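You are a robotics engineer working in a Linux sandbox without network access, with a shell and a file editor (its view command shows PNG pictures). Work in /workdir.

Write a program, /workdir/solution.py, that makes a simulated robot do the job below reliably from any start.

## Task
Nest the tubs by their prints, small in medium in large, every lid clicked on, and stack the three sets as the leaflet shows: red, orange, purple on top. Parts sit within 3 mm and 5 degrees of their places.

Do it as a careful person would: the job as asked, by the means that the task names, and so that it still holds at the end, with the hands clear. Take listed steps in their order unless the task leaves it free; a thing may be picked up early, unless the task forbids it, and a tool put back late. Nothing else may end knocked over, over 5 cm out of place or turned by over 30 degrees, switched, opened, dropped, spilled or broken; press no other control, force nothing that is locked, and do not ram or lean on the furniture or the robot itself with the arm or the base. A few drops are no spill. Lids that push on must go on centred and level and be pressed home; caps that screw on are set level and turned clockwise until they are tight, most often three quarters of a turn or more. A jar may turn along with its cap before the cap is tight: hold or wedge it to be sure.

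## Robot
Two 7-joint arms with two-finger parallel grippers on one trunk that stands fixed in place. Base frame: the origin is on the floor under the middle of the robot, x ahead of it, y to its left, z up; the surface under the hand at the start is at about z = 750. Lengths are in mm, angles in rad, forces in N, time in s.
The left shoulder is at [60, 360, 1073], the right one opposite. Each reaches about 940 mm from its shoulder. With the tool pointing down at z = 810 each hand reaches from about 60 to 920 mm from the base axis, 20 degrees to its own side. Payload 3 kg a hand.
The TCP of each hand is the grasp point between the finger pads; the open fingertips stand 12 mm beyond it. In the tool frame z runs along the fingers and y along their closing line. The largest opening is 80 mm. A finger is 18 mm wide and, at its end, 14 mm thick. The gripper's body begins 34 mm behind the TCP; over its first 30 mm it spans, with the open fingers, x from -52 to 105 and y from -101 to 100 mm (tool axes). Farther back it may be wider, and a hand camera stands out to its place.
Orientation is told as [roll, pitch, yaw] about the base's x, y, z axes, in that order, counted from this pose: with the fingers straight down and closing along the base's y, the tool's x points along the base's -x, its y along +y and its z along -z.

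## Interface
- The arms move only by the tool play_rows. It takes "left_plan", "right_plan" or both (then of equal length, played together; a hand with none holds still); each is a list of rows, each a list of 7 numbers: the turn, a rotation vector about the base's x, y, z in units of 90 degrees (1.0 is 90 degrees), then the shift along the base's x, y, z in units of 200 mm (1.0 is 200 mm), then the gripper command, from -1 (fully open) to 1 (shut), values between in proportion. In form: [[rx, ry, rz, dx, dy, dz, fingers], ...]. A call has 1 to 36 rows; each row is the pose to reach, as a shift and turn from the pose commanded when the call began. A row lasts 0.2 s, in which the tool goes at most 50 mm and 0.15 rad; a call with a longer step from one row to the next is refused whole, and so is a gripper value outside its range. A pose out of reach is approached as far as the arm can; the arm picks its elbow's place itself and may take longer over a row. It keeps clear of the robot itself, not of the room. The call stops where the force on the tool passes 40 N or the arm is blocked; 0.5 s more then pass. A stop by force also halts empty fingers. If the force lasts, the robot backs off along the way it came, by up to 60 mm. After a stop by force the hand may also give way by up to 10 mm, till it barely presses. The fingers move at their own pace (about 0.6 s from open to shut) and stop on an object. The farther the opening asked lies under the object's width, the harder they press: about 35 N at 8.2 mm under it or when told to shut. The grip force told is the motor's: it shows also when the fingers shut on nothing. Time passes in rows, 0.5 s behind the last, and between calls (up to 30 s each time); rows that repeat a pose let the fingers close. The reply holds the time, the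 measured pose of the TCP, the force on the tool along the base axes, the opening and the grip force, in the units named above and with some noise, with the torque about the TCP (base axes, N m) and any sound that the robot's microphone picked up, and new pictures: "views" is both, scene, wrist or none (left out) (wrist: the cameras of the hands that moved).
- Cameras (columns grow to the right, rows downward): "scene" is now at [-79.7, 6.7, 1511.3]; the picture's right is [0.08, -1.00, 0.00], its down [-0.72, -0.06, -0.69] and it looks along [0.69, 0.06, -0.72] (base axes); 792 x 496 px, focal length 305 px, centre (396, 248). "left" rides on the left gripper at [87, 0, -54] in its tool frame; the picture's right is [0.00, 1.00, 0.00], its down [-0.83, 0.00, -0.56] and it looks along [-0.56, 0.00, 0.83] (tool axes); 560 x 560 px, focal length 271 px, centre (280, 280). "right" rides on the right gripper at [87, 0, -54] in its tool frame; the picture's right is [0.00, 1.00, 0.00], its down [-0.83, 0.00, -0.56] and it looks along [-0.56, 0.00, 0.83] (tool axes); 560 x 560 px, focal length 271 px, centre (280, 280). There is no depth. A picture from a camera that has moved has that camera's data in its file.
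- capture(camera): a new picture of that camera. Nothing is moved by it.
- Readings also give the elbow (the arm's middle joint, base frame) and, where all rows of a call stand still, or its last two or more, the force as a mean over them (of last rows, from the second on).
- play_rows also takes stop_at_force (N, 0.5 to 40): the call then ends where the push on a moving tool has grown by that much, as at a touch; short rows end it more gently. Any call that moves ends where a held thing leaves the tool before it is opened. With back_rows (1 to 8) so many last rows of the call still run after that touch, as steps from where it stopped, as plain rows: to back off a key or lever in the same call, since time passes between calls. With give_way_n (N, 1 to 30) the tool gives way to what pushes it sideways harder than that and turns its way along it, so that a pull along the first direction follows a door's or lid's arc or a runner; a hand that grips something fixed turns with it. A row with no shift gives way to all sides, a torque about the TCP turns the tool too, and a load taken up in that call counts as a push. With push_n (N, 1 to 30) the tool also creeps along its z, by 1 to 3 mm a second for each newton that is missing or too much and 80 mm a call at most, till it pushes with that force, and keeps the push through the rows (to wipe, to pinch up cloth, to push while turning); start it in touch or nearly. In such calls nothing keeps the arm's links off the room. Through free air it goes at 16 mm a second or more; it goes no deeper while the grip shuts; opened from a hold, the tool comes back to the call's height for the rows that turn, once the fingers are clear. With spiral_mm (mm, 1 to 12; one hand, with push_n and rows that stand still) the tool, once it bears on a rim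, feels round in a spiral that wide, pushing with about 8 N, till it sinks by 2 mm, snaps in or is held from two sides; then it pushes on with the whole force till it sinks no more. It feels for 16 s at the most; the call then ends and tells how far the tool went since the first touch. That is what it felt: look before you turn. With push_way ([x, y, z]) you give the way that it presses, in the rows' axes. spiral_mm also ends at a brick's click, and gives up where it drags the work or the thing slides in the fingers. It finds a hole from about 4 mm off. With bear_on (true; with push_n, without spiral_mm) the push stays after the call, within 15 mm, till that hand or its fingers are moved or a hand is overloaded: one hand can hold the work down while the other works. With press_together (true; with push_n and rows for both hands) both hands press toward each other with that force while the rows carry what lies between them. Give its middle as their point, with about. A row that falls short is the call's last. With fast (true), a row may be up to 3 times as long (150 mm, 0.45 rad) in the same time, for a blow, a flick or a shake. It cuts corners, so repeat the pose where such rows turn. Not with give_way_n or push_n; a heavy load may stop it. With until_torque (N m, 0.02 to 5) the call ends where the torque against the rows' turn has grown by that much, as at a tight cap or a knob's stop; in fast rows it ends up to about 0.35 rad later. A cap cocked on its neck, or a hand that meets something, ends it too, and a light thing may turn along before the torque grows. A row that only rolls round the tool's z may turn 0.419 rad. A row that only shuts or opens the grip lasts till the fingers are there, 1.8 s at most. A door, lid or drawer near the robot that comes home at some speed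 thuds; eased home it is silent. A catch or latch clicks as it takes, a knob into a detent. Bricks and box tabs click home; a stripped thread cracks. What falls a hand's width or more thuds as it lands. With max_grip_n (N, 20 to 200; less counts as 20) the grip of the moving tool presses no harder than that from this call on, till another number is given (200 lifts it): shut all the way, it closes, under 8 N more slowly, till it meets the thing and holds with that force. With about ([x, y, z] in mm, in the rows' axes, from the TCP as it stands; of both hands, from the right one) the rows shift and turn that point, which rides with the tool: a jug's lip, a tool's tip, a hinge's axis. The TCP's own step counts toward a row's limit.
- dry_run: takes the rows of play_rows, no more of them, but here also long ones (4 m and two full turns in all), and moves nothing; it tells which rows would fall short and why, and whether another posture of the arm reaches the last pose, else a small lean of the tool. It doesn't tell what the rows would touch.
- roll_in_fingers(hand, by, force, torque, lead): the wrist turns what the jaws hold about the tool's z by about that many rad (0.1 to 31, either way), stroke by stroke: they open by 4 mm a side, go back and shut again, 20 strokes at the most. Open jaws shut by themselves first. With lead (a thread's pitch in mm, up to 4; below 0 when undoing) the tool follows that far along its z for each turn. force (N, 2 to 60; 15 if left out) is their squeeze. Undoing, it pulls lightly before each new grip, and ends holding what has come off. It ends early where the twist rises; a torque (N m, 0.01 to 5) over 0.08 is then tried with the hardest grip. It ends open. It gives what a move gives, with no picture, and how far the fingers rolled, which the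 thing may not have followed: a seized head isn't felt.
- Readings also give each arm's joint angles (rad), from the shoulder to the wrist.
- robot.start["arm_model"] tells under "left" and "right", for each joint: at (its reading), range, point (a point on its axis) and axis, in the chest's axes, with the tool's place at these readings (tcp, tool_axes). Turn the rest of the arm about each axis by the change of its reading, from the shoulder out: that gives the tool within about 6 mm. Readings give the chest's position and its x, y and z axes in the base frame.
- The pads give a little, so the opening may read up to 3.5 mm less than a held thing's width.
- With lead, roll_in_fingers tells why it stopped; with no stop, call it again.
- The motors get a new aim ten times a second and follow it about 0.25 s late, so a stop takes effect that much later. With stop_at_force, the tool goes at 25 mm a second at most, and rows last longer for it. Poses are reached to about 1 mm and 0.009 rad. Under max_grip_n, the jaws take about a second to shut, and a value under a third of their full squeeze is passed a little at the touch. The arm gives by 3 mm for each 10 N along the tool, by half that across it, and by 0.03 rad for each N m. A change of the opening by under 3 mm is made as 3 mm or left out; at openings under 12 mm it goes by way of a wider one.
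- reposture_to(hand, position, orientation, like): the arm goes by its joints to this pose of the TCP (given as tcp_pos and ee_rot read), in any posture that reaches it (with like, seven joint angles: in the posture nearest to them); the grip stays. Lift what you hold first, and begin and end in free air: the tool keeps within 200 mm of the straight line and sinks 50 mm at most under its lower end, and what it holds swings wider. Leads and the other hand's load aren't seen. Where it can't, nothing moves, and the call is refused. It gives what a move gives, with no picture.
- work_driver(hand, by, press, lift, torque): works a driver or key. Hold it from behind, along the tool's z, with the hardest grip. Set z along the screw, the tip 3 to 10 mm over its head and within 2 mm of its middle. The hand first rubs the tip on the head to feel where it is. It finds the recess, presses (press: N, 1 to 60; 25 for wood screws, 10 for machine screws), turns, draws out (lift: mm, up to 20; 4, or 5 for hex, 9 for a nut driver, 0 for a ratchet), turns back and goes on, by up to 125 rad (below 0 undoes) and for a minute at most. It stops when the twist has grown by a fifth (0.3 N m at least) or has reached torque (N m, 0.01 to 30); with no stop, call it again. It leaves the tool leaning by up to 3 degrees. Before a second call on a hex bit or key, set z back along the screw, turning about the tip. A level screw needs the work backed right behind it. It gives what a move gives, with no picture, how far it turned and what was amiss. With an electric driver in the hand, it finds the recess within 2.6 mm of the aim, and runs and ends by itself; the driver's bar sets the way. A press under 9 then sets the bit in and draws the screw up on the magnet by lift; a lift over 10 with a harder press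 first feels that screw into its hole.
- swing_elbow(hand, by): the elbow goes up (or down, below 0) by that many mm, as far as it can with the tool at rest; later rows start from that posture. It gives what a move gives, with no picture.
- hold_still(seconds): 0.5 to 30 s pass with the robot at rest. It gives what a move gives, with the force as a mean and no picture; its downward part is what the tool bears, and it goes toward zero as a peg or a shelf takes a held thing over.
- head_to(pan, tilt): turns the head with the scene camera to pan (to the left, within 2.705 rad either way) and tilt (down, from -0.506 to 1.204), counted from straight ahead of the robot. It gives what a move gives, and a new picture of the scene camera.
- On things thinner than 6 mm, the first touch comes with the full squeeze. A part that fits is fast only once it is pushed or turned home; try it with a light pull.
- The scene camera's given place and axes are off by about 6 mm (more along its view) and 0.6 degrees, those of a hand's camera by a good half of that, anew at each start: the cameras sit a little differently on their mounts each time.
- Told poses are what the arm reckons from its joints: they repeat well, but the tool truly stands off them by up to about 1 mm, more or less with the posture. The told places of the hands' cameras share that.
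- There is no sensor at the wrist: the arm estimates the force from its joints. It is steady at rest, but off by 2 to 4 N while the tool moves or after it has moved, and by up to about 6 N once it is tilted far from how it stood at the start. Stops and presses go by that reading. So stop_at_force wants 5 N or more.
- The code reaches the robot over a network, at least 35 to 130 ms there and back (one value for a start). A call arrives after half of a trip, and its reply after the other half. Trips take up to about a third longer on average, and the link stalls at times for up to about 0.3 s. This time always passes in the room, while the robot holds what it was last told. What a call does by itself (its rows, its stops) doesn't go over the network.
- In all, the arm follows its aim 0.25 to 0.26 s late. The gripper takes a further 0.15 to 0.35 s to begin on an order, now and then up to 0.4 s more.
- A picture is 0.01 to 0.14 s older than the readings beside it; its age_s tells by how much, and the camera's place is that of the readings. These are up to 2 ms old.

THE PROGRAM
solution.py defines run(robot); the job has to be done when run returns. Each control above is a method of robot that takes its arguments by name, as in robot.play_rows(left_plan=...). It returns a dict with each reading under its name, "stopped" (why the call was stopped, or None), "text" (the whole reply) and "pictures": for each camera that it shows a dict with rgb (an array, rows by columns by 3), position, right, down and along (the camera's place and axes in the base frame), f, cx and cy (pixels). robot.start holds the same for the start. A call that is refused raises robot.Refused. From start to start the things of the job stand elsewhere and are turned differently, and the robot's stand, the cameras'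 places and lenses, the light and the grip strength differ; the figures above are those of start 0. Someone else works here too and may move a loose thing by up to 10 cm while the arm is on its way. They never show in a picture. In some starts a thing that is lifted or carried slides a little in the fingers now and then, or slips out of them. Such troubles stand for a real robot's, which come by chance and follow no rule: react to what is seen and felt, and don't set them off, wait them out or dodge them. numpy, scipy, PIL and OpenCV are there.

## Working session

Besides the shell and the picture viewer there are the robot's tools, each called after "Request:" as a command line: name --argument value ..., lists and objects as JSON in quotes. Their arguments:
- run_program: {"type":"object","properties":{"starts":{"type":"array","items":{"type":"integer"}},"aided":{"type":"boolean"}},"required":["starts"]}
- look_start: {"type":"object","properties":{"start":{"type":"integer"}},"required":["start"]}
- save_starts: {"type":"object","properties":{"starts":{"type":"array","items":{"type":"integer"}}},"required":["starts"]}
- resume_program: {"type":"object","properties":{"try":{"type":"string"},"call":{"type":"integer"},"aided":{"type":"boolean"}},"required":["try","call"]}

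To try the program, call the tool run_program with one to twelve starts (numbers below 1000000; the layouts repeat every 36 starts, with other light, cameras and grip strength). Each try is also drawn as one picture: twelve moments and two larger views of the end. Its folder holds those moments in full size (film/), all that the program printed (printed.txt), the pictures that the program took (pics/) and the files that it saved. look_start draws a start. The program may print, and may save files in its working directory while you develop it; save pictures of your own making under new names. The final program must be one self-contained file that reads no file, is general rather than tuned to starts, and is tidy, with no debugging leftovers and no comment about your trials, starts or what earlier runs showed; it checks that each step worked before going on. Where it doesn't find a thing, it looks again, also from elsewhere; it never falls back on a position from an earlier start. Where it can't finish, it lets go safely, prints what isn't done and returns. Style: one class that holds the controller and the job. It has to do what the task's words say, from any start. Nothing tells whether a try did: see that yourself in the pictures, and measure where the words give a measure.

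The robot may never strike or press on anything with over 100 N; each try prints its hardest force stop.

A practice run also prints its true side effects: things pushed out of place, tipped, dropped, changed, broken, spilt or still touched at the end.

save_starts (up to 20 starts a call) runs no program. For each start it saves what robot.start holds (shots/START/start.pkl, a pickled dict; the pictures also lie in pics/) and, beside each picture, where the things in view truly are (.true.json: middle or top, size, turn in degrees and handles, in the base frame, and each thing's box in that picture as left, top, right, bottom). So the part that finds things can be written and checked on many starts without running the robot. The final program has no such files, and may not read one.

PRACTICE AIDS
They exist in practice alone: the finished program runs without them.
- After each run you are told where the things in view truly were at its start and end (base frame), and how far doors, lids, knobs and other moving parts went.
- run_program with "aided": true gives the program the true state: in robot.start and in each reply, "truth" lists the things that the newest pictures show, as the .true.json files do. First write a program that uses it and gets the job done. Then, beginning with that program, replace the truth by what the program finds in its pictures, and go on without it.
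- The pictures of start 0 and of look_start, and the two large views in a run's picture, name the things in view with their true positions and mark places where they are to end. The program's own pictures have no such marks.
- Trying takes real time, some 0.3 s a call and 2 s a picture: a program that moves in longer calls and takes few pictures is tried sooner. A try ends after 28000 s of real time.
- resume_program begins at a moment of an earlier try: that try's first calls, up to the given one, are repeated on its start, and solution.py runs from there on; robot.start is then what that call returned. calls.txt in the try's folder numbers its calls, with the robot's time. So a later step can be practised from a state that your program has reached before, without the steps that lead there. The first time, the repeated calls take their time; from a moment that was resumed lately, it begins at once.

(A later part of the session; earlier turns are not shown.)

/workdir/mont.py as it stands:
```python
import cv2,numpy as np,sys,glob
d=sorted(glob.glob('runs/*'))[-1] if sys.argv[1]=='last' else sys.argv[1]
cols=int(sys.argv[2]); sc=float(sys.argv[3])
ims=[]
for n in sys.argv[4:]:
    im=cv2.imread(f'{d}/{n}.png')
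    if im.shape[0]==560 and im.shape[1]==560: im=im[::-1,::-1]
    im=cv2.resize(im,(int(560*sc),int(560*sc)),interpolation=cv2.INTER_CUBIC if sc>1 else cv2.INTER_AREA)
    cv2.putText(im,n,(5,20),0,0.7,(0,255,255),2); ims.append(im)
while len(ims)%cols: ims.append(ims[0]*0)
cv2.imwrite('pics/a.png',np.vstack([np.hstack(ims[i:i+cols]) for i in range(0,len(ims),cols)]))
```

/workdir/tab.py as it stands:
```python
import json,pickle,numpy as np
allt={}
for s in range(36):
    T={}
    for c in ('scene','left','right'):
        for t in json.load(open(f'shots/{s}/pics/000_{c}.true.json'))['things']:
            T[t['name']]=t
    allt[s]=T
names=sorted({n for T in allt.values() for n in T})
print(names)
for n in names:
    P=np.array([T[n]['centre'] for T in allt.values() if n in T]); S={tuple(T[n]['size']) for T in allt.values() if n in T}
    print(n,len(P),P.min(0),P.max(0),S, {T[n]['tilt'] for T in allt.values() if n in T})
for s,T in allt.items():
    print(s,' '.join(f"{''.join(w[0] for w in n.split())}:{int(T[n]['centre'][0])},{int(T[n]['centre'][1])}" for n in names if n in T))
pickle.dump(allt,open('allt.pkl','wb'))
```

View /workdir/start0/pics/000_scene.png

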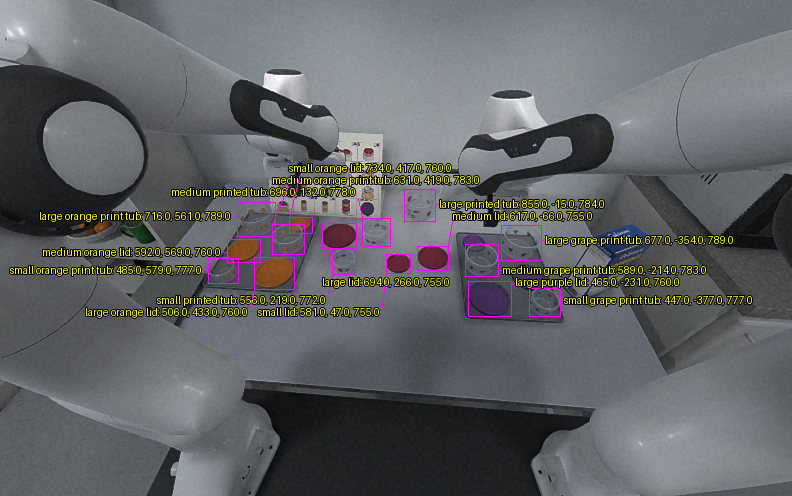

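```bash
cd /workdir && cat runs/008_start0/printed.txt | cut -c1-260 | head -120; ls runs/008_start0 runs/008_start0/pics | head -80
```

```text
right to [767.8 -52.8 924.8] at [767.5, -52.5, 925.1] [0.347, 0.0, -1.159] F [-3.1, 0.3, 0.8] T [-0.16, -0.28, -0.03] w 30.4 0.0 |  []
right to [796.1 -40.6 840.2] at [795.3, -40.8, 840.8] [0.349, -0.002, -1.161] F [-1.8, -1.6, -0.2] T [0.1, -0.09, -0.01] w 30.4 0.0 |  []
right to [805.5 -36.5 812. ] at [804.6, -36.5, 811.5] [0.349, -0.002, -1.161] F [-2.1, -0.4, 1.4] T [0.04, -0.14, -0.03] w 30.4 0.1 |  []
right to [805.5 -36.5 812. ] at [804.5, -36.5, 811.3] [0.347, -0.002, -1.16] F [-2.3, -0.5, 1.3] T [0.04, -0.16, -0.02] w 3.8 20.9 |  []
   TRUE large printed tub [860.0, -11.0, 794.0] 16.0 13 [746.0, 841.0]
right to [777.2 -48.8 896.6] at [776.4, -48.0, 897.4] [0.347, -0.002, -1.16] F [-1.5, 0.3, -2.0] T [-0.03, -0.19, 0.12] w 3.8 21.7 |  []
   TRUE large printed tub [832.0, -22.0, 880.0] 16.0 13 [832.0, 927.0]
right to [370.5  18.5 900. ] at [369.8, 18.5, 900.6] [0.089, 0.005, -1.157] F [0.1, 2.0, -1.0] T [-0.1, -0.03, -0.04] w 3.8 21.5 |  []
   TRUE large printed tub [419.0, 42.0, 868.0] 17.0 2 [831.0, 905.0]
right to [370.5  18.5 825. ] at [370.2, 18.6, 824.6] [0.086, 0.0, -1.165] F [-1.0, 0.8, -0.3] T [-0.07, -0.14, -0.1] w 3.8 21.3 |  []
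right to [370.5  18.5 805. ] at [370.1, 19.3, 814.7] [0.087, -0.004, -1.164] F [-2.3, -0.3, 1.2] T [0.08, -0.35, 0.03] w 3.8 22.0 | stopped in row 9 (right hand): the force on the tool changed by as much as was asked; the  []
   TRUE large printed tub [421.0, 42.0, 784.0] 16.0 0 [750.0, 818.0]
right to [370.1  19.3 814.7] at [370.1, 19.3, 814.7] [0.087, -0.004, -1.164] F [-2.6, 0.0, 0.6] T [0.06, -0.28, 0.01] w 24.8 0.1 |  []
right to [450.  40. 900.] at [450.3, 39.9, 900.4] [-0.004, 0.005, 0.009] F [-5.0, -0.8, -1.1] T [0.08, -0.48, -0.13] w 24.8 0.1 |  []
   TRUE large printed tub [421.0, 42.0, 784.0] 16.0 0 [750.0, 818.0]
  exact 3 [ 0.2 -0.6  0.4]
left to [696. 132. 803.] at [696.0, 131.7, 802.4] [0.0, 0.0, 0.0] F [1.0, -0.3, 1.8] T [-0.17, 0.08, 0.1] w 43.0 0.1 |  []
left to [696. 132. 803.] at [696.0, 131.7, 802.5] [0.0, 0.0, 0.0] F [0.9, -0.3, 1.8] T [-0.17, 0.06, 0.11] w 58.2 0.1 |  []
   TRUE medium printed tub [695.0, 132.0, 904.0] -94.0 0 [876.0, 933.0]
  exact 1 [0.  0.3 0.1]
left to [421.  42. 813.] at [421.4, 41.5, 813.2] [0.0, 0.0, 0.0] F [0.2, 1.5, -1.2] T [-0.41, 0.28, 0.09] w 58.2 0.1 |  []
left to [421.  42. 799.] at [420.6, 41.5, 805.2] [0.0, 0.0, 0.0] F [0.6, -0.1, 0.1] T [0.1, 0.2, -0.16] w 58.2 0.0 | stopped in row 9 (left hand): the force on the tool changed by as much as was asked; the c []
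   TRUE medium printed tub [421.0, 41.0, 781.0] -94.0 0 [753.0, 809.0]
left to [420.6  41.5 805.2] at [420.6, 41.5, 805.2] [0.0, 0.0, 0.0] F [0.6, -0.1, -0.2] T [0.1, 0.2, -0.15] w 48.1 0.1 |  []
   TRUE medium printed tub [421.0, 41.0, 781.0] -94.0 0 [753.0, 809.0]
  exact 3 [-0.5  0.  -0.1]
left to [556. 219. 791.] at [556.1, 219.1, 791.6] [0.0, 0.0, 0.0] F [2.4, -0.5, 1.4] T [0.01, 0.47, -0.17] w 20.2 0.0 |  []
left to [556. 219. 791.] at [556.1, 219.1, 791.3] [0.0, 0.0, 0.0] F [2.3, -0.5, 1.5] T [-0.05, 0.48, -0.14] w 35.2 0.0 |  []
   TRUE small printed tub [559.0, 305.0, 772.0] -22.0 0 [750.0, 794.0]
  exact 3 [ 0.3 -0.4 -0.1]
left to [421.  42. 803.] at [421.4, 42.5, 802.9] [0.0, 0.0, 0.0] F [1.4, -0.2, 1.2] T [-0.1, 0.31, -0.02] w 35.2 0.0 |  []
left to [421.  42. 789.] at [421.6, 42.1, 789.2] [0.0, 0.0, 0.0] F [-0.2, -1.2, 1.5] T [0.02, 0.13, -0.07] w 35.2 0.0 |  []
   TRUE small printed tub [559.0, 305.0, 772.0] -22.0 0 [750.0, 794.0]
left to [421.  42. 789.] at [421.6, 42.1, 789.3] [0.0, 0.0, 0.0] F [-0.2, -1.0, 1.6] T [0.02, 0.12, -0.06] w 24.1 0.1 |  []
   TRUE small printed tub [559.0, 305.0, 772.0] -22.0 0 [750.0, 794.0]
  exact 3 [ 0.3  0.1 -0.4]
left to [581.   47.  767.8] at [581.7, 47.8, 768.0] [0.0, -0.002, 0.0] F [0.6, 1.2, 1.9] T [-0.28, 0.25, 0.21] w 16.2 0.1 |  []
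left to [581.   47.  767.8] at [581.7, 47.9, 768.1] [0.0, -0.002, 0.0] F [0.5, 1.3, 2.1] T [-0.27, 0.23, 0.21] w 31.2 0.1 |  []
   TRUE small lid [581.0, 47.0, 917.0] -91.0 0 [912.0, 922.0]
  exact 2 [ 0.  -0.3 -0.1]
left to [421.   42.  816.8] at [421.0, 42.2, 816.8] [0.0, 0.0, 0.0] F [1.0, 0.6, 0.2] T [0.03, 0.13, -0.01] w 31.2 0.1 |  []
left to [421.   42.  802.8] at [421.3, 42.4, 803.4] [0.0, -0.002, 0.0] F [1.9, 0.7, 1.8] T [-0.13, 0.27, -0.16] w 31.2 0.1 |  []
   TRUE small lid [421.0, 42.0, 790.0] -91.0 0 [785.0, 795.0]
left to [421.   42.  802.8] at [421.7, 42.7, 796.3] [0.0, -0.002, 0.0] F [1.1, 0.8, 1.3] T [-0.11, 0.12, 0.15] w 31.2 0.1 |  []
   TRUE small lid [421.0, 42.0, 783.0] -91.0 0 [778.0, 788.0]
left to [421.7  42.7 796.3] at [421.8, 42.1, 784.0] [0.0, -0.002, 0.0] F [2.7, -0.1, 2.6] T [0.02, 0.35, 0.05] w 31.2 0.0 |  []
   TRUE small lid [421.0, 42.0, 771.0] -91.0 0 [766.0, 776.0]
left to [421.8  42.1 784. ] at [423.0, 41.8, 783.5] [0.0, -0.007, 0.0] F [1.1, 3.0, 15.9] T [-0.04, 0.33, -0.02] w 31.2 0.0 |  []
   TRUE small lid [422.0, 42.0, 770.0] -91.0 0 [765.0, 775.0]
left to [423.   41.8 783.5] at [423.2, 41.5, 783.5] [0.0, -0.007, 0.0] F [2.8, 1.9, 18.2] T [-0.03, 0.36, -0.06] w 31.2 0.0 |  []
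   TRUE small lid [423.0, 41.0, 770.0] -91.0 0 [765.0, 775.0]
left to [423.2  41.5 783.5] at [423.2, 41.3, 783.2] [0.0, -0.009, 0.0] F [1.3, 3.0, 24.9] T [0.02, 0.39, -0.04] w 31.2 0.2 |  []
   TRUE small lid [423.0, 41.0, 770.0] -91.0 0 [765.0, 775.0]
left to [423.2  41.3 783.2] at [423.6, 40.9, 783.1] [0.0, -0.009, -0.001] F [0.5, 4.0, 29.9] T [0.04, 0.44, -0.05] w 31.2 0.1 |  []
   TRUE small lid [423.0, 40.0, 770.0] -91.0 0 [765.0, 775.0]
left to [423.6  40.9 783.1] at [424.0, 40.5, 782.9] [0.0, -0.009, -0.001] F [0.8, 1.6, 29.4] T [0.09, 0.4, -0.03] w 21.1 0.1 |  []
   TRUE small lid [422.0, 41.0, 761.0] -91.0 0 [756.0, 765.0]
  exact 0 [-0.1  0.1  0. ]
left to [617.  -66.  767.8] at [617.1, -65.7, 768.0] [-0.002, -0.002, -0.002] F [1.6, -1.1, 2.2] T [0.17, 0.34, 0.02] w 40.2 0.1 |  []
left to [617.  -66.  767.8] at [617.1, -65.6, 768.1] [-0.002, -0.002, -0.002] F [1.6, -1.0, 2.0] T [0.16, 0.34, 0.01] w 55.2 0.1 |  []
   TRUE medium lid [617.0, -66.0, 917.0] -94.0 0 [912.0, 922.0]
  exact 3 [ 0.3 -0.2  0. ]
left to [421.   42.  826.8] at [421.3, 42.3, 827.2] [0.0, 0.0, 0.0] F [1.7, 1.5, -0.9] T [-0.28, 0.31, 0.01] w 55.2 0.1 |  []
left to [421.   42.  812.8] at [421.7, 42.0, 824.8] [-0.007, 0.0, 0.0] F [2.8, 0.8, -0.9] T [-0.15, 0.21, -0.17] w 55.0 0.1 | stopped in row 6 (left hand): the force on the tool changed by as much as was asked; the c []
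   TRUE medium lid [422.0, 42.0, 812.0] -94.0 2 [805.0, 818.0]
left to [421.7  42.  824.8] at [421.3, 41.2, 822.7] [0.0, -0.002, 0.0] F [1.6, 0.9, 8.1] T [-0.24, 0.34, 0.02] w 55.2 0.1 |  []
   TRUE medium lid [421.0, 41.0, 810.0] -94.0 0 [805.0, 815.0]
left to [421.3  41.2 822.7] at [421.4, 40.8, 820.0] [0.002, -0.002, 0.0] F [1.1, 0.6, 11.1] T [-0.01, 0.09, 0.19] w 55.0 0.0 |  []
   TRUE medium lid [422.0, 41.0, 807.0] -94.0 0 [803.0, 812.0]
left to [421.4  40.8 820. ] at [421.5, 40.3, 819.8] [0.0, -0.004, 0.0] F [1.4, 0.0, 15.7] T [0.07, 0.11, 0.18] w 55.0 0.0 |  []
   TRUE medium lid [422.0, 40.0, 807.0] -94.0 0 [802.0, 812.0]
left to [421.5  40.3 819.8] at [422.1, 40.7, 819.4] [0.0, -0.005, 0.0] F [1.2, -0.1, 20.6] T [0.06, 0.2, 0.19] w 55.0 0.0 |  []
   TRUE medium lid [422.0, 41.0, 807.0] -94.0 0 [802.0, 812.0]
left to [422.1  40.7 819.4] at [422.5, 40.6, 818.3] [0.0, -0.005, 0.0] F [0.7, 0.1, 25.3] T [0.02, 0.35, -0.04] w 55.0 0.0 |  ['heard: snap']
   TRUE medium lid [422.0, 40.0, 806.0] -94.0 0 [801.0, 811.0]
left to [422.5  40.6 818.3] at [423.3, 40.1, 818.1] [-0.002, -0.007, 0.0] F [0.5, 0.4, 29.9] T [0.07, 0.38, -0.03] w 55.0 0.0 |  []
   TRUE medium lid [423.0, 40.0, 806.0] -94.0 0 [801.0, 811.0]
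left to [423.3  40.1 818.1] at [423.4, 39.8, 818.1] [-0.002, -0.007, -0.002] F [1.5, 1.8, 29.2] T [-0.22, 0.42, -0.05] w 46.9 7.6 |  []
   TRUE medium lid [421.0, 41.0, 807.0] -94.0 0 [802.0, 811.0]
  exact 3 [ 0.1  0.4 -0.1]
left to [694.  266.  767.8] at [693.9, 265.7, 767.8] [-0.005, 0.004, 0.005] F [0.0, 0.2, 2.1] T [-0.04, -0.05, 0.0] w 60.8 0.2 |  []
left to [694.  266.  767.8] at [694.0, 265.7, 767.8] [-0.005, 0.004, 0.005] F [-0.1, 0.1, 2.1] T [-0.03, -0.04, 0.02] w 74.8 0.2 |  []
   TRUE large lid [694.0, 265.0, 916.0] -94.0 0 [912.0, 921.0]
  exact 2 [-0.2 -0.2  0. ]
left to [421.   42.  836.8] at [420.8, 41.4, 836.7] [-0.002, -0.002, 0.005] F [1.0, 1.5, -0.5] T [-0.17, 0.29, 0.14] w 74.8 0.0 |  []
left to [421.   42.  822.8] at [421.3, 41.0, 832.5] [-0.004, -0.002, 0.007] F [0.8, 0.1, -1.0] T [-0.16, 0.09, 0.06] w 74.7 0.1 | stopped in row 8 (left hand): the force on the tool changed by as much as was asked; the c []
   TRUE large lid [422.0, 41.0, 820.0] -94.0 0 [815.0, 825.0]
left to [421.3  41.  832.5] at [421.5, 41.2, 831.9] [-0.004, -0.003, 0.007] F [1.1, -0.2, 7.6] T [-0.05, 0.12, 0.0] w 74.7 0.1 |  []
   TRUE large lid [422.0, 41.0, 819.0] -94.0 0 [815.0, 824.0]
left to [421.5  41.2 831.9] at [421.8, 41.6, 827.9] [-0.002, -0.003, 0.009] F [-0.3, 0.5, 12.3] T [0.13, 0.12, -0.06] w 74.7 0.0 |  ['heard: snap']
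   TRUE large lid [422.0, 41.0, 815.0] -94.0 0 [811.0, 820.0]
left to [421.8  41.6 827.9] at [422.1, 41.3, 827.8] [-0.002, -0.005, 0.009] F [-1.1, -0.5, 16.3] T [0.15, 0.12, -0.06] w 74.7 0.1 |  []
   TRUE large lid [422.0, 41.0, 815.0] -94.0 0 [811.0, 820.0]
left to [422.1  41.3 827.8] at [422.7, 40.8, 827.7] [-0.004, -0.005, 0.007] F [-1.6, -0.2, 18.9] T [0.15, 0.13, -0.06] w 74.7 0.2 |  []
   TRUE large lid [423.0, 41.0, 815.0] -94.0 0 [811.0, 820.0]
left to [422.7  40.8 827.7] at [423.0, 40.4, 827.6] [-0.002, -0.007, 0.009] F [-1.4, 1.2, 25.7] T [0.21, 0.14, -0.05] w 74.7 0.1 |  []
   TRUE large lid [423.0, 40.0, 815.0] -94.0 0 [811.0, 820.0]
left to [423.   40.4 827.6] at [423.3, 40.3, 827.8] [-0.004, -0.009, 0.009] F [-2.1, 0.1, 30.1] T [0.25, 0.19, -0.06] w 74.7 0.1 |  []
   TRUE large lid [423.0, 40.0, 815.0] -94.0 0 [810.0, 820.0]
left to [423.3  40.3 827.8] at [423.8, 40.3, 827.5] [-0.004, -0.007, 0.009] F [-2.2, 1.0, 29.6] T [0.24, 0.15, -0.12] w 66.8 7.5 |  []
   TRUE large lid [422.0, 38.0, 816.0] -94.0 0 [811.0, 820.0]
  exact 0 [ 0.   0.2 -0.7]
left to [716. 561. 820.] at [716.3, 561.0, 820.1] [0.002, -0.001, -0.007] F [0.5, -2.0, 0.0] T [0.11, 0.31, 0.01] w 64.6 0.0 |  []
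left to [716. 561. 820.] at [716.4, 561.1, 819.8] [0.002, -0.001, -0.007] F [0.5, -2.0, 0.1] T [0.13, 0.31, 0.03] w 78.5 0.1 |  []
   TRUE large orange print tub [716.0, 561.0, 919.0] -90.0 0 [885.0, 953.0]
  exact 3 [-0.2 -0.7 -0.6]
left to [421.  42. 889.] at [421.3, 42.1, 889.1] [0.002, -0.002, -0.007] F [0.6, -0.1, 1.4] T [-0.12, 0.11, -0.08] w 78.3 0.1 |  []
left to [421.  42. 875.] at [421.8, 41.9, 882.5] [0.004, -0.002, -0.007] F [0.9, -0.7, 3.6] T [0.13, 0.09, -0.02] w 78.1 0.1 | stopped in row 10 (left hand): the force on the tool changed by as much as was asked; the  []
   TRUE large orange print tub [421.0, 42.0, 853.0] -90.0 2 [817.0, 889.0]
left to [421.8  41.9 882.5] at [421.8, 41.9, 882.5] [0.004, -0.002, -0.007] F [0.9, -0.8, 2.5] T [0.05, 0.08, -0.02] w 68.1 0.1 |  []
   TRUE large orange print tub [422.0, 41.0, 852.0] -90.0 3 [815.0, 890.0]
runs/008_start0:
calls.txt
f0.png
f1.png
f2.png
f3.png
f4.png
f5.png
film
film.png
large_lid.png
large_orange_print_tub.png
medium_lid.png
medium_printed_tub.png
pics
printed.txt
small_lid.png
small_printed_tub.png
solution.py

runs/008_start0/pics:
000_left.json
000_left.png
000_right.json
000_right.png
000_scene.json
000_scene.png
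006_right.json
006_right.png
009_right.json
009_right.png
011_right.json
011_right.png
014_right.json
014_right.png
017_right.json
017_right.png
022_right.json
022_right.png
036_left.json
036_left.png
044_left.json
044_left.png
048_left.json
048_left.png
062_left.json
062_left.png
073_left.json
073_left.png
078_left.json
078_left.png
091_left.json
091_left.png
100_left.json
100_left.png
102_left.json
102_left.png
104_left.json
104_left.png
106_left.json
106_left.png
109_left.json
109_left.png
111_left.json
111_left.png
113_left.json
113_left.png
118_left.json
118_left.png
126_left.json
126_left.png
136_left.json
136_left.png
139_left.json
139_left.png
141_left.json
141_left.png
143_left.json
143_left.png
145_left.json
```

```bash
cd /workdir && python3 mont.py runs/008_start0 3 1 f5 medium_printed_tub small_lid medium_lid large_lid large_orange_print_tub; ls runs/008_start0/pics/*.png | tr '\n' ' '; head -c 1500 runs/008_start0/calls.txt
```

```text
runs/008_start0/pics/000_left.png runs/008_start0/pics/000_right.png runs/008_start0/pics/000_scene.png runs/008_start0/pics/006_right.png runs/008_start0/pics/009_right.png runs/008_start0/pics/011_right.png runs/008_start0/pics/014_right.png runs/008_start0/pics/017_right.png runs/008_start0/pics/022_right.png runs/008_start0/pics/036_left.png runs/008_start0/pics/044_left.png runs/008_start0/pics/048_left.png runs/008_start0/pics/062_left.png runs/008_start0/pics/073_left.png runs/008_start0/pics/078_left.png runs/008_start0/pics/091_left.png runs/008_start0/pics/100_left.png runs/008_start0/pics/102_left.png runs/008_start0/pics/104_left.png runs/008_start0/pics/106_left.png runs/008_start0/pics/109_left.png runs/008_start0/pics/111_left.png runs/008_start0/pics/113_left.png runs/008_start0/pics/118_left.png runs/008_start0/pics/126_left.png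 runs/008_start0/pics/136_left.png runs/008_start0/pics/139_left.png runs/008_start0/pics/141_left.png runs/008_start0/pics/143_left.png runs/008_start0/pics/145_left.png runs/008_start0/pics/147_left.png runs/008_start0/pics/150_left.png runs/008_start0/pics/154_left.png runs/008_start0/pics/167_left.png runs/008_start0/pics/174_left.png runs/008_start0/pics/177_left.png runs/008_start0/pics/179_left.png runs/008_start0/pics/181_left.png runs/008_start0/pics/183_left.png runs/008_start0/pics/185_left.png runs/008_start0/pics/187_left.png runs/008_start0/pics/192_left.png runs/008_start0/pics/200_left.png runs/008_start0/pics/210_left.png runs/008_start0/pics/214_left.png 1 1.6 s play_rows
2 4.3 s play_rows
3 5.5 s play_rows
4 7.7 s play_rows
5 7.8 s capture
6 11.0 s play_rows
7 11.1 s capture
8 13.1 s play_rows
9 13.2 s capture
10 16.1 s play_rows
11 16.2 s capture
12 17.8 s play_rows
13 20.3 s play_rows
14 20.4 s capture
15 22.3 s play_rows
16 23.5 s play_rows
17 25.9 s play_rows
18 26.0 s capture
19 28.8 s play_rows
20 31.4 s play_rows
21 32.7 s play_rows
22 33.6 s play_rows
23 34.4 s play_rows
24 35.1 s play_rows
25 36.0 s play_rows
26 37.9 s play_rows
27 39.9 s play_rows
28 41.3 s play_rows
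29 41.4 s capture
30 43.6 s play_rows
31 44.7 s play_rows
32 45.5 s play_rows
33 48.9 s play_rows
34 51.4 s play_rows
35 51.4 s capture
36 53.1 s play_rows
37 54.7 s play_rows
38 55.7 s play_rows
39 55.8 s capture
40 56.8 s play_rows
41 59.4 s play_rows
42 61.3 s play_rows
43 62.1 s play_rows
44 63.0 s play_rows
45 63.8 s play_rows
46 64.6 s play_rows
47 66.7 s play_rows
48 68.7 s play_rows
49 70.1 s play_rows
50 70.2 s capture
51 72.7 s play_rows
52 73.7 s play_rows
53 75.3 s play_rows
54 76.1 s play_rows
55 76.9 s play_rows
56 77.7 s play_rows
57 80.7 s play_rows
58 84.1 s play_rows
59 84.2 s capture
60 85.8 s play_rows
61 87.4 s play_rows
62 88.4 s play_rows
63 88.5 s capture
64 89.5 s play_rows
65 90.9 s play_rows
66 92.3 s play_rows
67 93.1 s play_rows
68 93.9 s play_rows
69 94.7 s play_rows
70 95.5 s play_rows
71 97.5 s play_rows
72 99.5 s play_rows
73 101.1 s play_rows
74 101.2 s capture
75 102.8 s play_rows
76 104.0 s play_rows
77 104.7 s play_
```

View /workdir/pics/a.png

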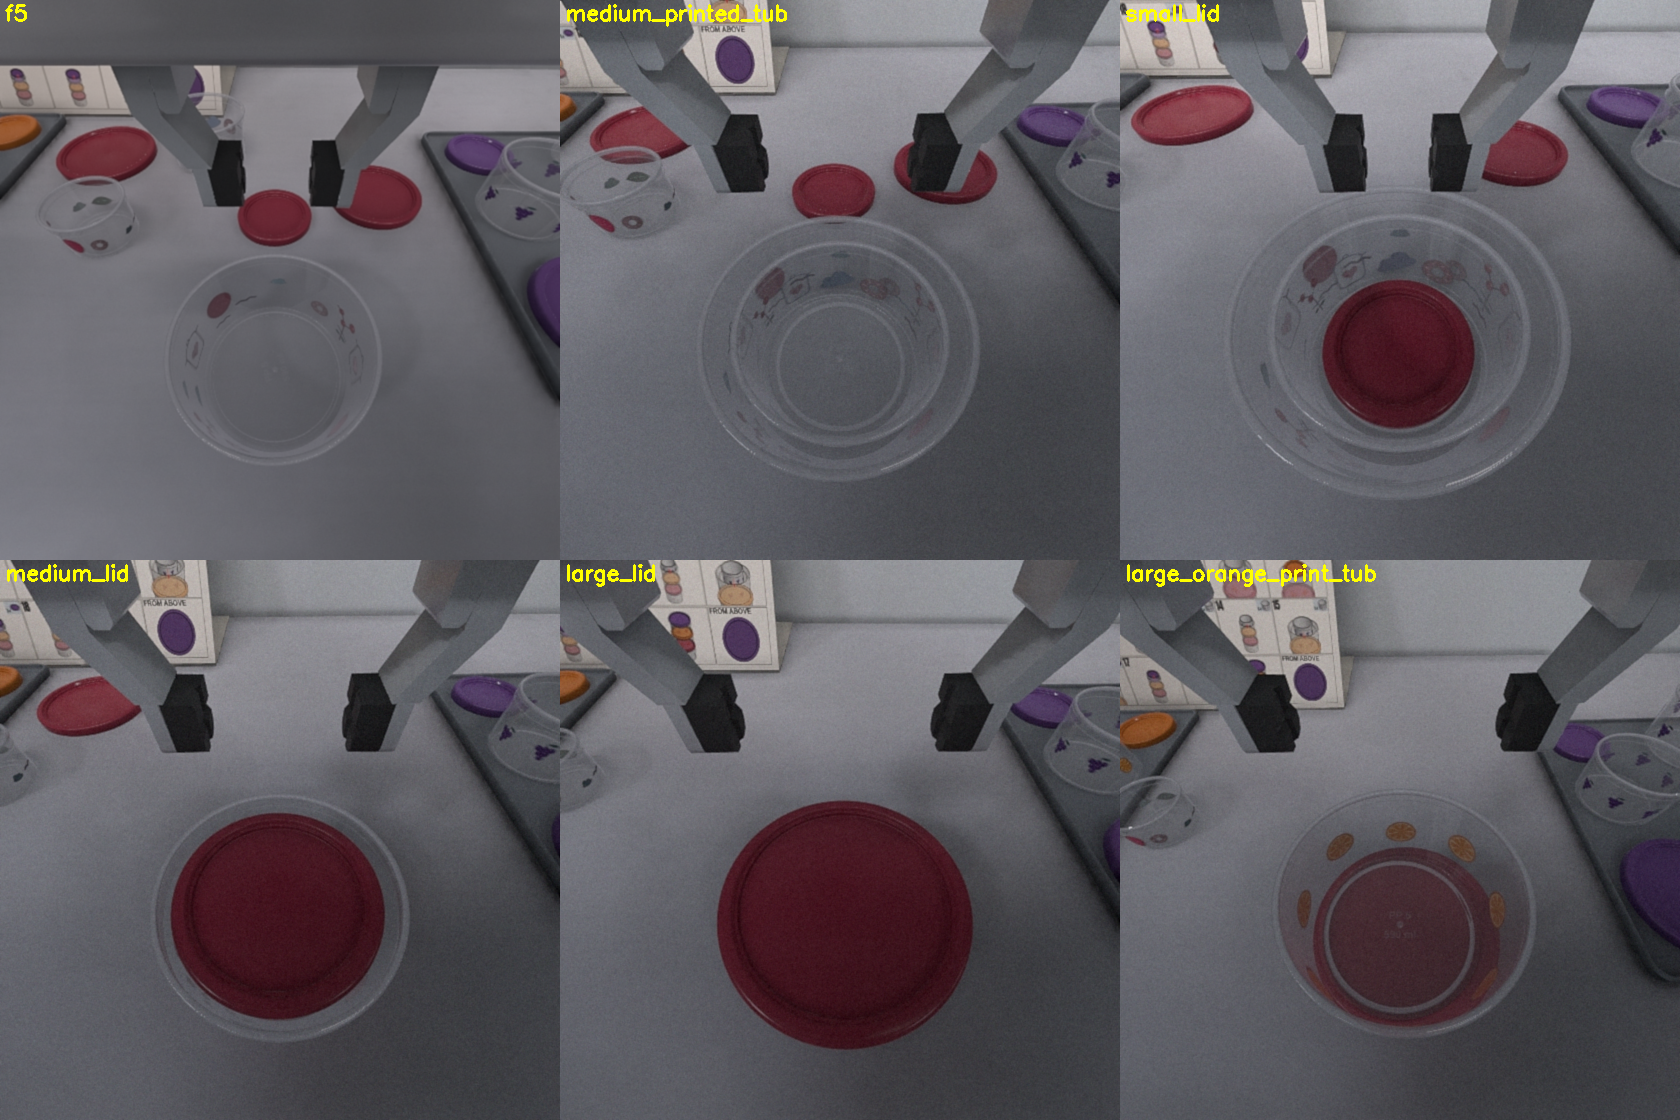

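```bash
cd /workdir && python3 mont.py runs/008_start0 3 1 pics/036_left pics/044_left pics/091_left pics/118_left pics/154_left pics/200_left; python3 tab.py | head -60
```

```text
['large grape print tub', 'large lid', 'large orange lid', 'large orange print tub', 'large printed tub', 'large purple lid', 'medium grape print tub', 'medium lid', 'medium orange lid', 'medium orange print tub', 'medium printed tub', 'small grape print tub', 'small lid', 'small orange lid', 'small orange print tub', 'small printed tub']
large grape print tub 36 [ 671. -561.  789.] [ 816. -243.  789.] {(115.0, 115.0, 68.0)} {0}
large lid 36 [671.  77. 755.] [791. 379. 755.] {(121.0, 121.0, 10.0)} {0}
large orange lid 36 [498. 233. 760.] [606. 533. 760.] {(121.0, 121.0, 10.0)} {0}
large orange print tub 36 [707. 361. 789.] [816. 661. 789.] {(115.0, 115.0, 68.0)} {0}
large printed tub 36 [ 744. -225.  784.] [905. 107. 784.] {(115.0, 115.0, 68.0)} {0}
large purple lid 36 [ 461. -434.  760.] [ 606. -118.  760.] {(121.0, 121.0, 10.0)} {0}
medium grape print tub 36 [ 586. -420.  783.] [ 731. -103.  783.] {(96.0, 96.0, 56.0)} {0}
medium lid 36 [ 591. -266.  755.] [711.  34. 755.] {(102.0, 102.0, 10.0)} {0}
medium orange lid 36 [583. 369. 760.] [692. 669. 760.] {(102.0, 102.0, 10.0)} {0}
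medium orange print tub 36 [623. 219. 783.] [731. 519. 783.] {(96.0, 96.0, 56.0)} {0}
medium printed tub 36 [658. -62. 778.] [777. 238. 778.] {(96.0, 96.0, 56.0)} {0}
small grape print tub 36 [ 440. -581.  777.] [ 585. -264.  777.] {(73.0, 73.0, 44.0)} {0}
small lid 36 [ 536. -134.  755.] [679. 192. 755.] {(79.0, 79.0, 10.0)} {0}
small orange lid 36 [726. 217. 760.] [834. 517. 760.] {(79.0, 79.0, 10.0)} {0}
small orange print tub 36 [476. 379. 777.] [585. 679. 777.] {(73.0, 73.0, 44.0)} {0}
small printed tub 36 [529.  26. 772.] [655. 360. 772.] {(73.0, 73.0, 44.0)} {0}
0 lgpt:677,-354 ll:694,266 lol:506,433 lopt:716,561 lpt:855,-15 lpl:465,-231 mgpt:589,-214 ml:617,-66 mol:592,569 mopt:631,419 mpt:696,132 sgpt:447,-377 sl:581,47 sol:734,417 sopt:485,579 spt:556,219
1 lgpt:799,-347 ll:774,268 lol:606,433 lopt:816,561 lpt:856,-41 lpl:593,-212 mgpt:719,-202 ml:706,-66 mol:692,569 mopt:731,419 mpt:770,138 sgpt:567,-357 sl:663,47 sol:834,417 sopt:585,579 spt:630,255
2 lgpt:714,-351 ll:685,271 lol:506,433 lopt:716,561 lpt:843,2 lpl:502,-226 mgpt:627,-210 ml:607,-64 mol:592,569 mopt:631,419 mpt:681,136 sgpt:483,-372 sl:579,42 sol:734,417 sopt:485,579 spt:534,216
3 lgpt:746,-422 ll:746,219 lol:544,381 lopt:753,510 lpt:827,-76 lpl:540,-287 mgpt:665,-277 ml:653,-122 mol:629,517 mopt:669,368 mpt:738,74 sgpt:514,-432 sl:605,26 sol:772,367 sopt:522,527 spt:594,224
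4 lgpt:686,-361 ll:714,274 lol:506,433 lopt:716,561 lpt:848,-25 lpl:484,-220 mgpt:610,-214 ml:654,-69 mol:592,569 mopt:631,419 mpt:724,132 sgpt:454,-364 sl:541,62 sol:734,417 sopt:485,579 spt:577,218
5 lgpt:740,-298 ll:728,329 lol:556,483 lopt:766,611 lpt:855,9 lpl:529,-172 mgpt:654,-157 ml:656,-16 mol:642,619 mopt:681,469 mpt:720,188 sgpt:509,-318 sl:589,108 sol:784,467 sopt:535,629 spt:591,268
6 lgpt:767,-345 ll:736,276 lol:556,433 lopt:766,561 lpt:827,-46 lpl:551,-228 mgpt:675,-207 ml:656,-66 mol:642,569 mopt:681,419 mpt:720,138 sgpt:537,-374 sl:610,43 sol:784,417 sopt:535,579 spt:595,203
7 lgpt:687,-403 ll:685,217 lol:506,383 lopt:716,511 lpt:808,-94 lpl:476,-275 mgpt:601,-261 ml:633,-125 mol:592,519 mopt:631,369 mpt:686,82 sgpt:456,-421 sl:570,14 sol:734,367 sopt:485,529 spt:545,172
8 lgpt:687,-356 ll:709,276 lol:506,433 lopt:716,561 lpt:862,-13 lpl:473,-234 mgpt:598,-216 ml:622,-72 mol:592,569 mopt:631,419 mpt:681,133 sgpt:457,-381 sl:569,81 sol:734,417 sopt:485,579 spt:551,216
9 lgpt:686,-358 ll:687,275 lol:506,433 lopt:716,561 lpt:839,6 lpl:469,-242 mgpt:593,-221 ml:633,-85 mol:592,569 mopt:631,419 mpt:697,119 sgpt:456,-389 sl:580,72 sol:734,417 sopt:485,579 spt:558,230
10 lgpt:699,-348 ll:685,270 lol:506,433 lopt:716,561 lpt:866,6 lpl:493,-212 mgpt:619,-203 ml:608,-64 mol:592,569 mopt:631,419 mpt:672,140 sgpt:467,-358 sl:555,72 sol:734,417 sopt:485,579 spt:537,219
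11 lgpt:740,-404 ll:713,225 lol:556,383 lopt:766,511 lpt:815,-57 lpl:539,-262 mgpt:664,-257 ml:656,-116 mol:642,519 mopt:681,369 mpt:720,88 sgpt:508,-407 sl:629,-8 sol:784,367 sopt:535,529 spt:583,181
12 lgpt:759,-389 ll:725,228 lol:556,383 lopt:766,511 lpt:862,-45 lpl:548,-263 mgpt:673,-248 ml:656,-116 mol:642,519 mopt:681,369 mpt:720,88 sgpt:529,-410 sl:614,13 sol:784,367 sopt:535,529 spt:593,209
13 lgpt:738,-243 ll:728,379 lol:556,533 lopt:766,661 lpt:893,80 lpl:524,-120 mgpt:649,-103 ml:656,34 mol:642,669 mopt:681,519 mpt:720,238 sgpt:507,-267 sl:598,167 sol:784,517 sopt:535,679 spt:579,327
14 lgpt:816,-401 ll:763,230 lol:606,383 lopt:816,511 lpt:878,-81 lpl:606,-273 mgpt:731,-259 ml:706,-116 mol:692,519 mopt:731,369 mpt:770,88 sgpt:585,-419 sl:679,-8 sol:834,367 sopt:585,529 spt:629,172
15 lgpt:692,-373 ll:688,268 lol:506,433 lopt:716,561 lpt:846,-14 lpl:481,-246 mgpt:606,-231 ml:617,-87 mol:592,569 mopt:631,419 mpt:702,109 sgpt:461,-392 sl:545,28 sol:734,417 sopt:485,579 spt:535,188
16 lgpt:706,-455 ll:671,166 lol:506,333 lopt:716,461 lpt:769,-113 lpl:489,-339 mgpt:613,-318 ml:606,-166 mol:592,469 mopt:631,319 mpt:670,38 sgpt:476,-486 sl:562,-42 sol:734,317 sopt:485,479 spt:544,158
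17 lgpt:694,-297 ll:678,329 lol:506,483 lopt:716,611 lpt:756,25 lpl:473,-191 mgpt:596,-164 ml:606,-16 mol:592,619 mopt:631,469 mpt:682,204 sgpt:466,-338 sl:563,135 sol:734,467 sopt:485,629 spt:543,309
18 lgpt:804,-397 ll:791,219 lol:606,383 lopt:816,511 lpt:882,-97 lpl:592,-271 mgpt:717,-256 ml:711,-113 mol:692,519 mopt:731,369 mpt:777,89 sgpt:573,-418 sl:657,1 sol:834,367 sopt:585,529 spt:655,120
19 lgpt:675,-561 ll:700,77 lol:506,233 lopt:716,361 lpt:744,-225 lpl:465,-434 mgpt:590,-420 ml:606,-266 mol:592,369 mopt:631,219 mpt:670,-62 sgpt:444,-581 sl:553,-134 sol:734,217 sopt:485,379 spt:562,26
20 lgpt:716,-351 ll:678,279 lol:506,433 lopt:716,561 lpt:833,-40 lpl:506,-223 mgpt:631,-209 ml:622,-61 mol:592,569 mopt:631,419 mpt:696,138 sgpt:485,-369 sl:566,127 sol:734,417 sopt:485,579 spt:536,253
21 lgpt:700,-403 ll:686,222 lol:506,383 lopt:716,511 lpt:808,-21 lpl:495,-267 mgpt:620,-258 ml:591,-107 mol:592,519 mopt:631,369 mpt:658,95 sgpt:468,-412 sl:579,-8 sol:734,367 sopt:485,529 spt:538,191
22 lgpt:701,-440 ll:700,168 lol:506,333 lopt:716,461 lpt:838,-77 lpl:490,-313 mgpt:615,-298 ml:606,-166 mol:592,469 mopt:631,319 mpt:670,38 sgpt:470,-459 sl:555,-17 sol:734,317 sopt:485,479 spt:529,141
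23 lgpt:766,-351 ll:740,278 lol:556,433 lopt:766,561 lpt:890,-17 lpl:556,-223 mgpt:681,-209 ml:667,-64 mol:642,569 mopt:681,419 mpt:731,140 sgpt:535,-369 sl:615,62 sol:784,417 sopt:535,579 spt:594,222
24 lgpt:676,-353 ll:692,273 lol:506,433 lopt:716,561 lpt:880,6 lpl:465,-228 mgpt:589,-212 ml:624,-80 mol:592,569 mopt:631,419 mpt:693,122 sgpt:445,-374 sl:573,76 sol:734,417 sopt:485,579 spt:560,250
25 lgpt:710,-297 ll:718,325 lol:506,483 lopt:716,611 lpt:852,20 lpl:499,-169 mgpt:624,-155 ml:621,-16 mol:592,619 mopt:631,469 mpt:687,186 sgpt:479,-315 sl:541,192 sol:734,467 sopt:485,629 spt:583,321
26 lgpt:714,-392 ll:678,229 lol:506,383 lopt:716,511 lpt:840,-16 lpl:504,-264 mgpt:629,-250 ml:612,-119 mol:592,519 mopt:631,369 mpt:677,84 sgpt:483,-410 sl:541,12 sol:734,367 sopt:485,529 spt:536,234
27 lgpt:671,-245 ll:686,366 lol:506,533 lopt:716,661 lpt:821,107 lpl:461,-118 mgpt:586,-103 ml:606,34 mol:592,669 mopt:631,519 mpt:670,238 sgpt:440,-264 sl:569,148 sol:734,517 sopt:485,679 spt:537,360
28 lgpt:690,-360 ll:690,264 lol:506,433 lopt:716,561 lpt:845,-12 lpl:475,-241 mgpt:599,-222 ml:627,-81 mol:592,569 mopt:631,419 mpt:693,122 sgpt:460,-388 sl:567,34 sol:734,417 sopt:485,579 spt:543,181
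29 lgpt:711,-398 ll:675,226 lol:506,383 lopt:716,511 lpt:801,-68 lpl:506,-262 mgpt:631,-253 ml:606,-116 mol:592,519 mopt:631,369 mpt:670,88 sgpt:479,-407 sl:541,12 sol:734,367 sopt:485,529 spt:551,170
30 lgpt:811,-392 ll:773,227 lol:606,383 lopt:816,511 lpt:905,-81 lpl:604,-259 mgpt:730,-248 ml:706,-116 mol:692,519 mopt:731,369 mpt:770,88 sgpt:580,-404 sl:655,33 sol:834,367 sopt:585,529 spt:631,231
31 lgpt:686,-357 ll:673,263 lol:506,433 lopt:716,561 lpt:787,-33 lpl:486,-214 mgpt:612,-209 ml:606,-66 mol:592,569 mopt:631,419 mpt:670,138 sgpt:454,-358 sl:551,108 sol:734,417 sopt:485,579 spt:538,240
32 lgpt:766,-401 ll:713,224 lol:556,383 lopt:766,511 lpt:821,-100 lpl:556,-273 mgpt:681,-259 ml:675,-122 mol:642,519 mopt:681,369 mpt:744,80 sgpt:535,-419 sl:629,-8 sol:784,367 sopt:535,529 spt:580,129
33 lgpt:702,-339 ll:678,279 lol:506,433 lopt:716,561 lpt:746,-44 lpl:489,-216 mgpt:614,-199 ml:606,-66 mol:592,569 mopt:631,419 mpt:670,138 sgpt:471,-362 sl:537,62 sol:734,417 sopt:485,579 spt:530,233
34 lgpt:713,-441 ll:709,169 lol:506,333 lopt:716,461 lpt:862,-109 lpl:502,-314 mgpt:627,-299 ml:606,-166 mol:592,469 mopt:631,319 mpt:670,38 sgpt:482,-460 sl:536,-8 sol:734,317 sopt:485,479 spt:552,161
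35 lgpt:696,-355 ll:691,275 lol:498,430 lopt:707,559 lpt:776,-27 lpl:480,-238 mgpt:604,-218 ml:599,-58 mol:583,567 mopt:623,417 mpt:669,143 sgpt:466,-385 sl:563,75 sol:726,416 sopt:476,576 spt:537,233
```

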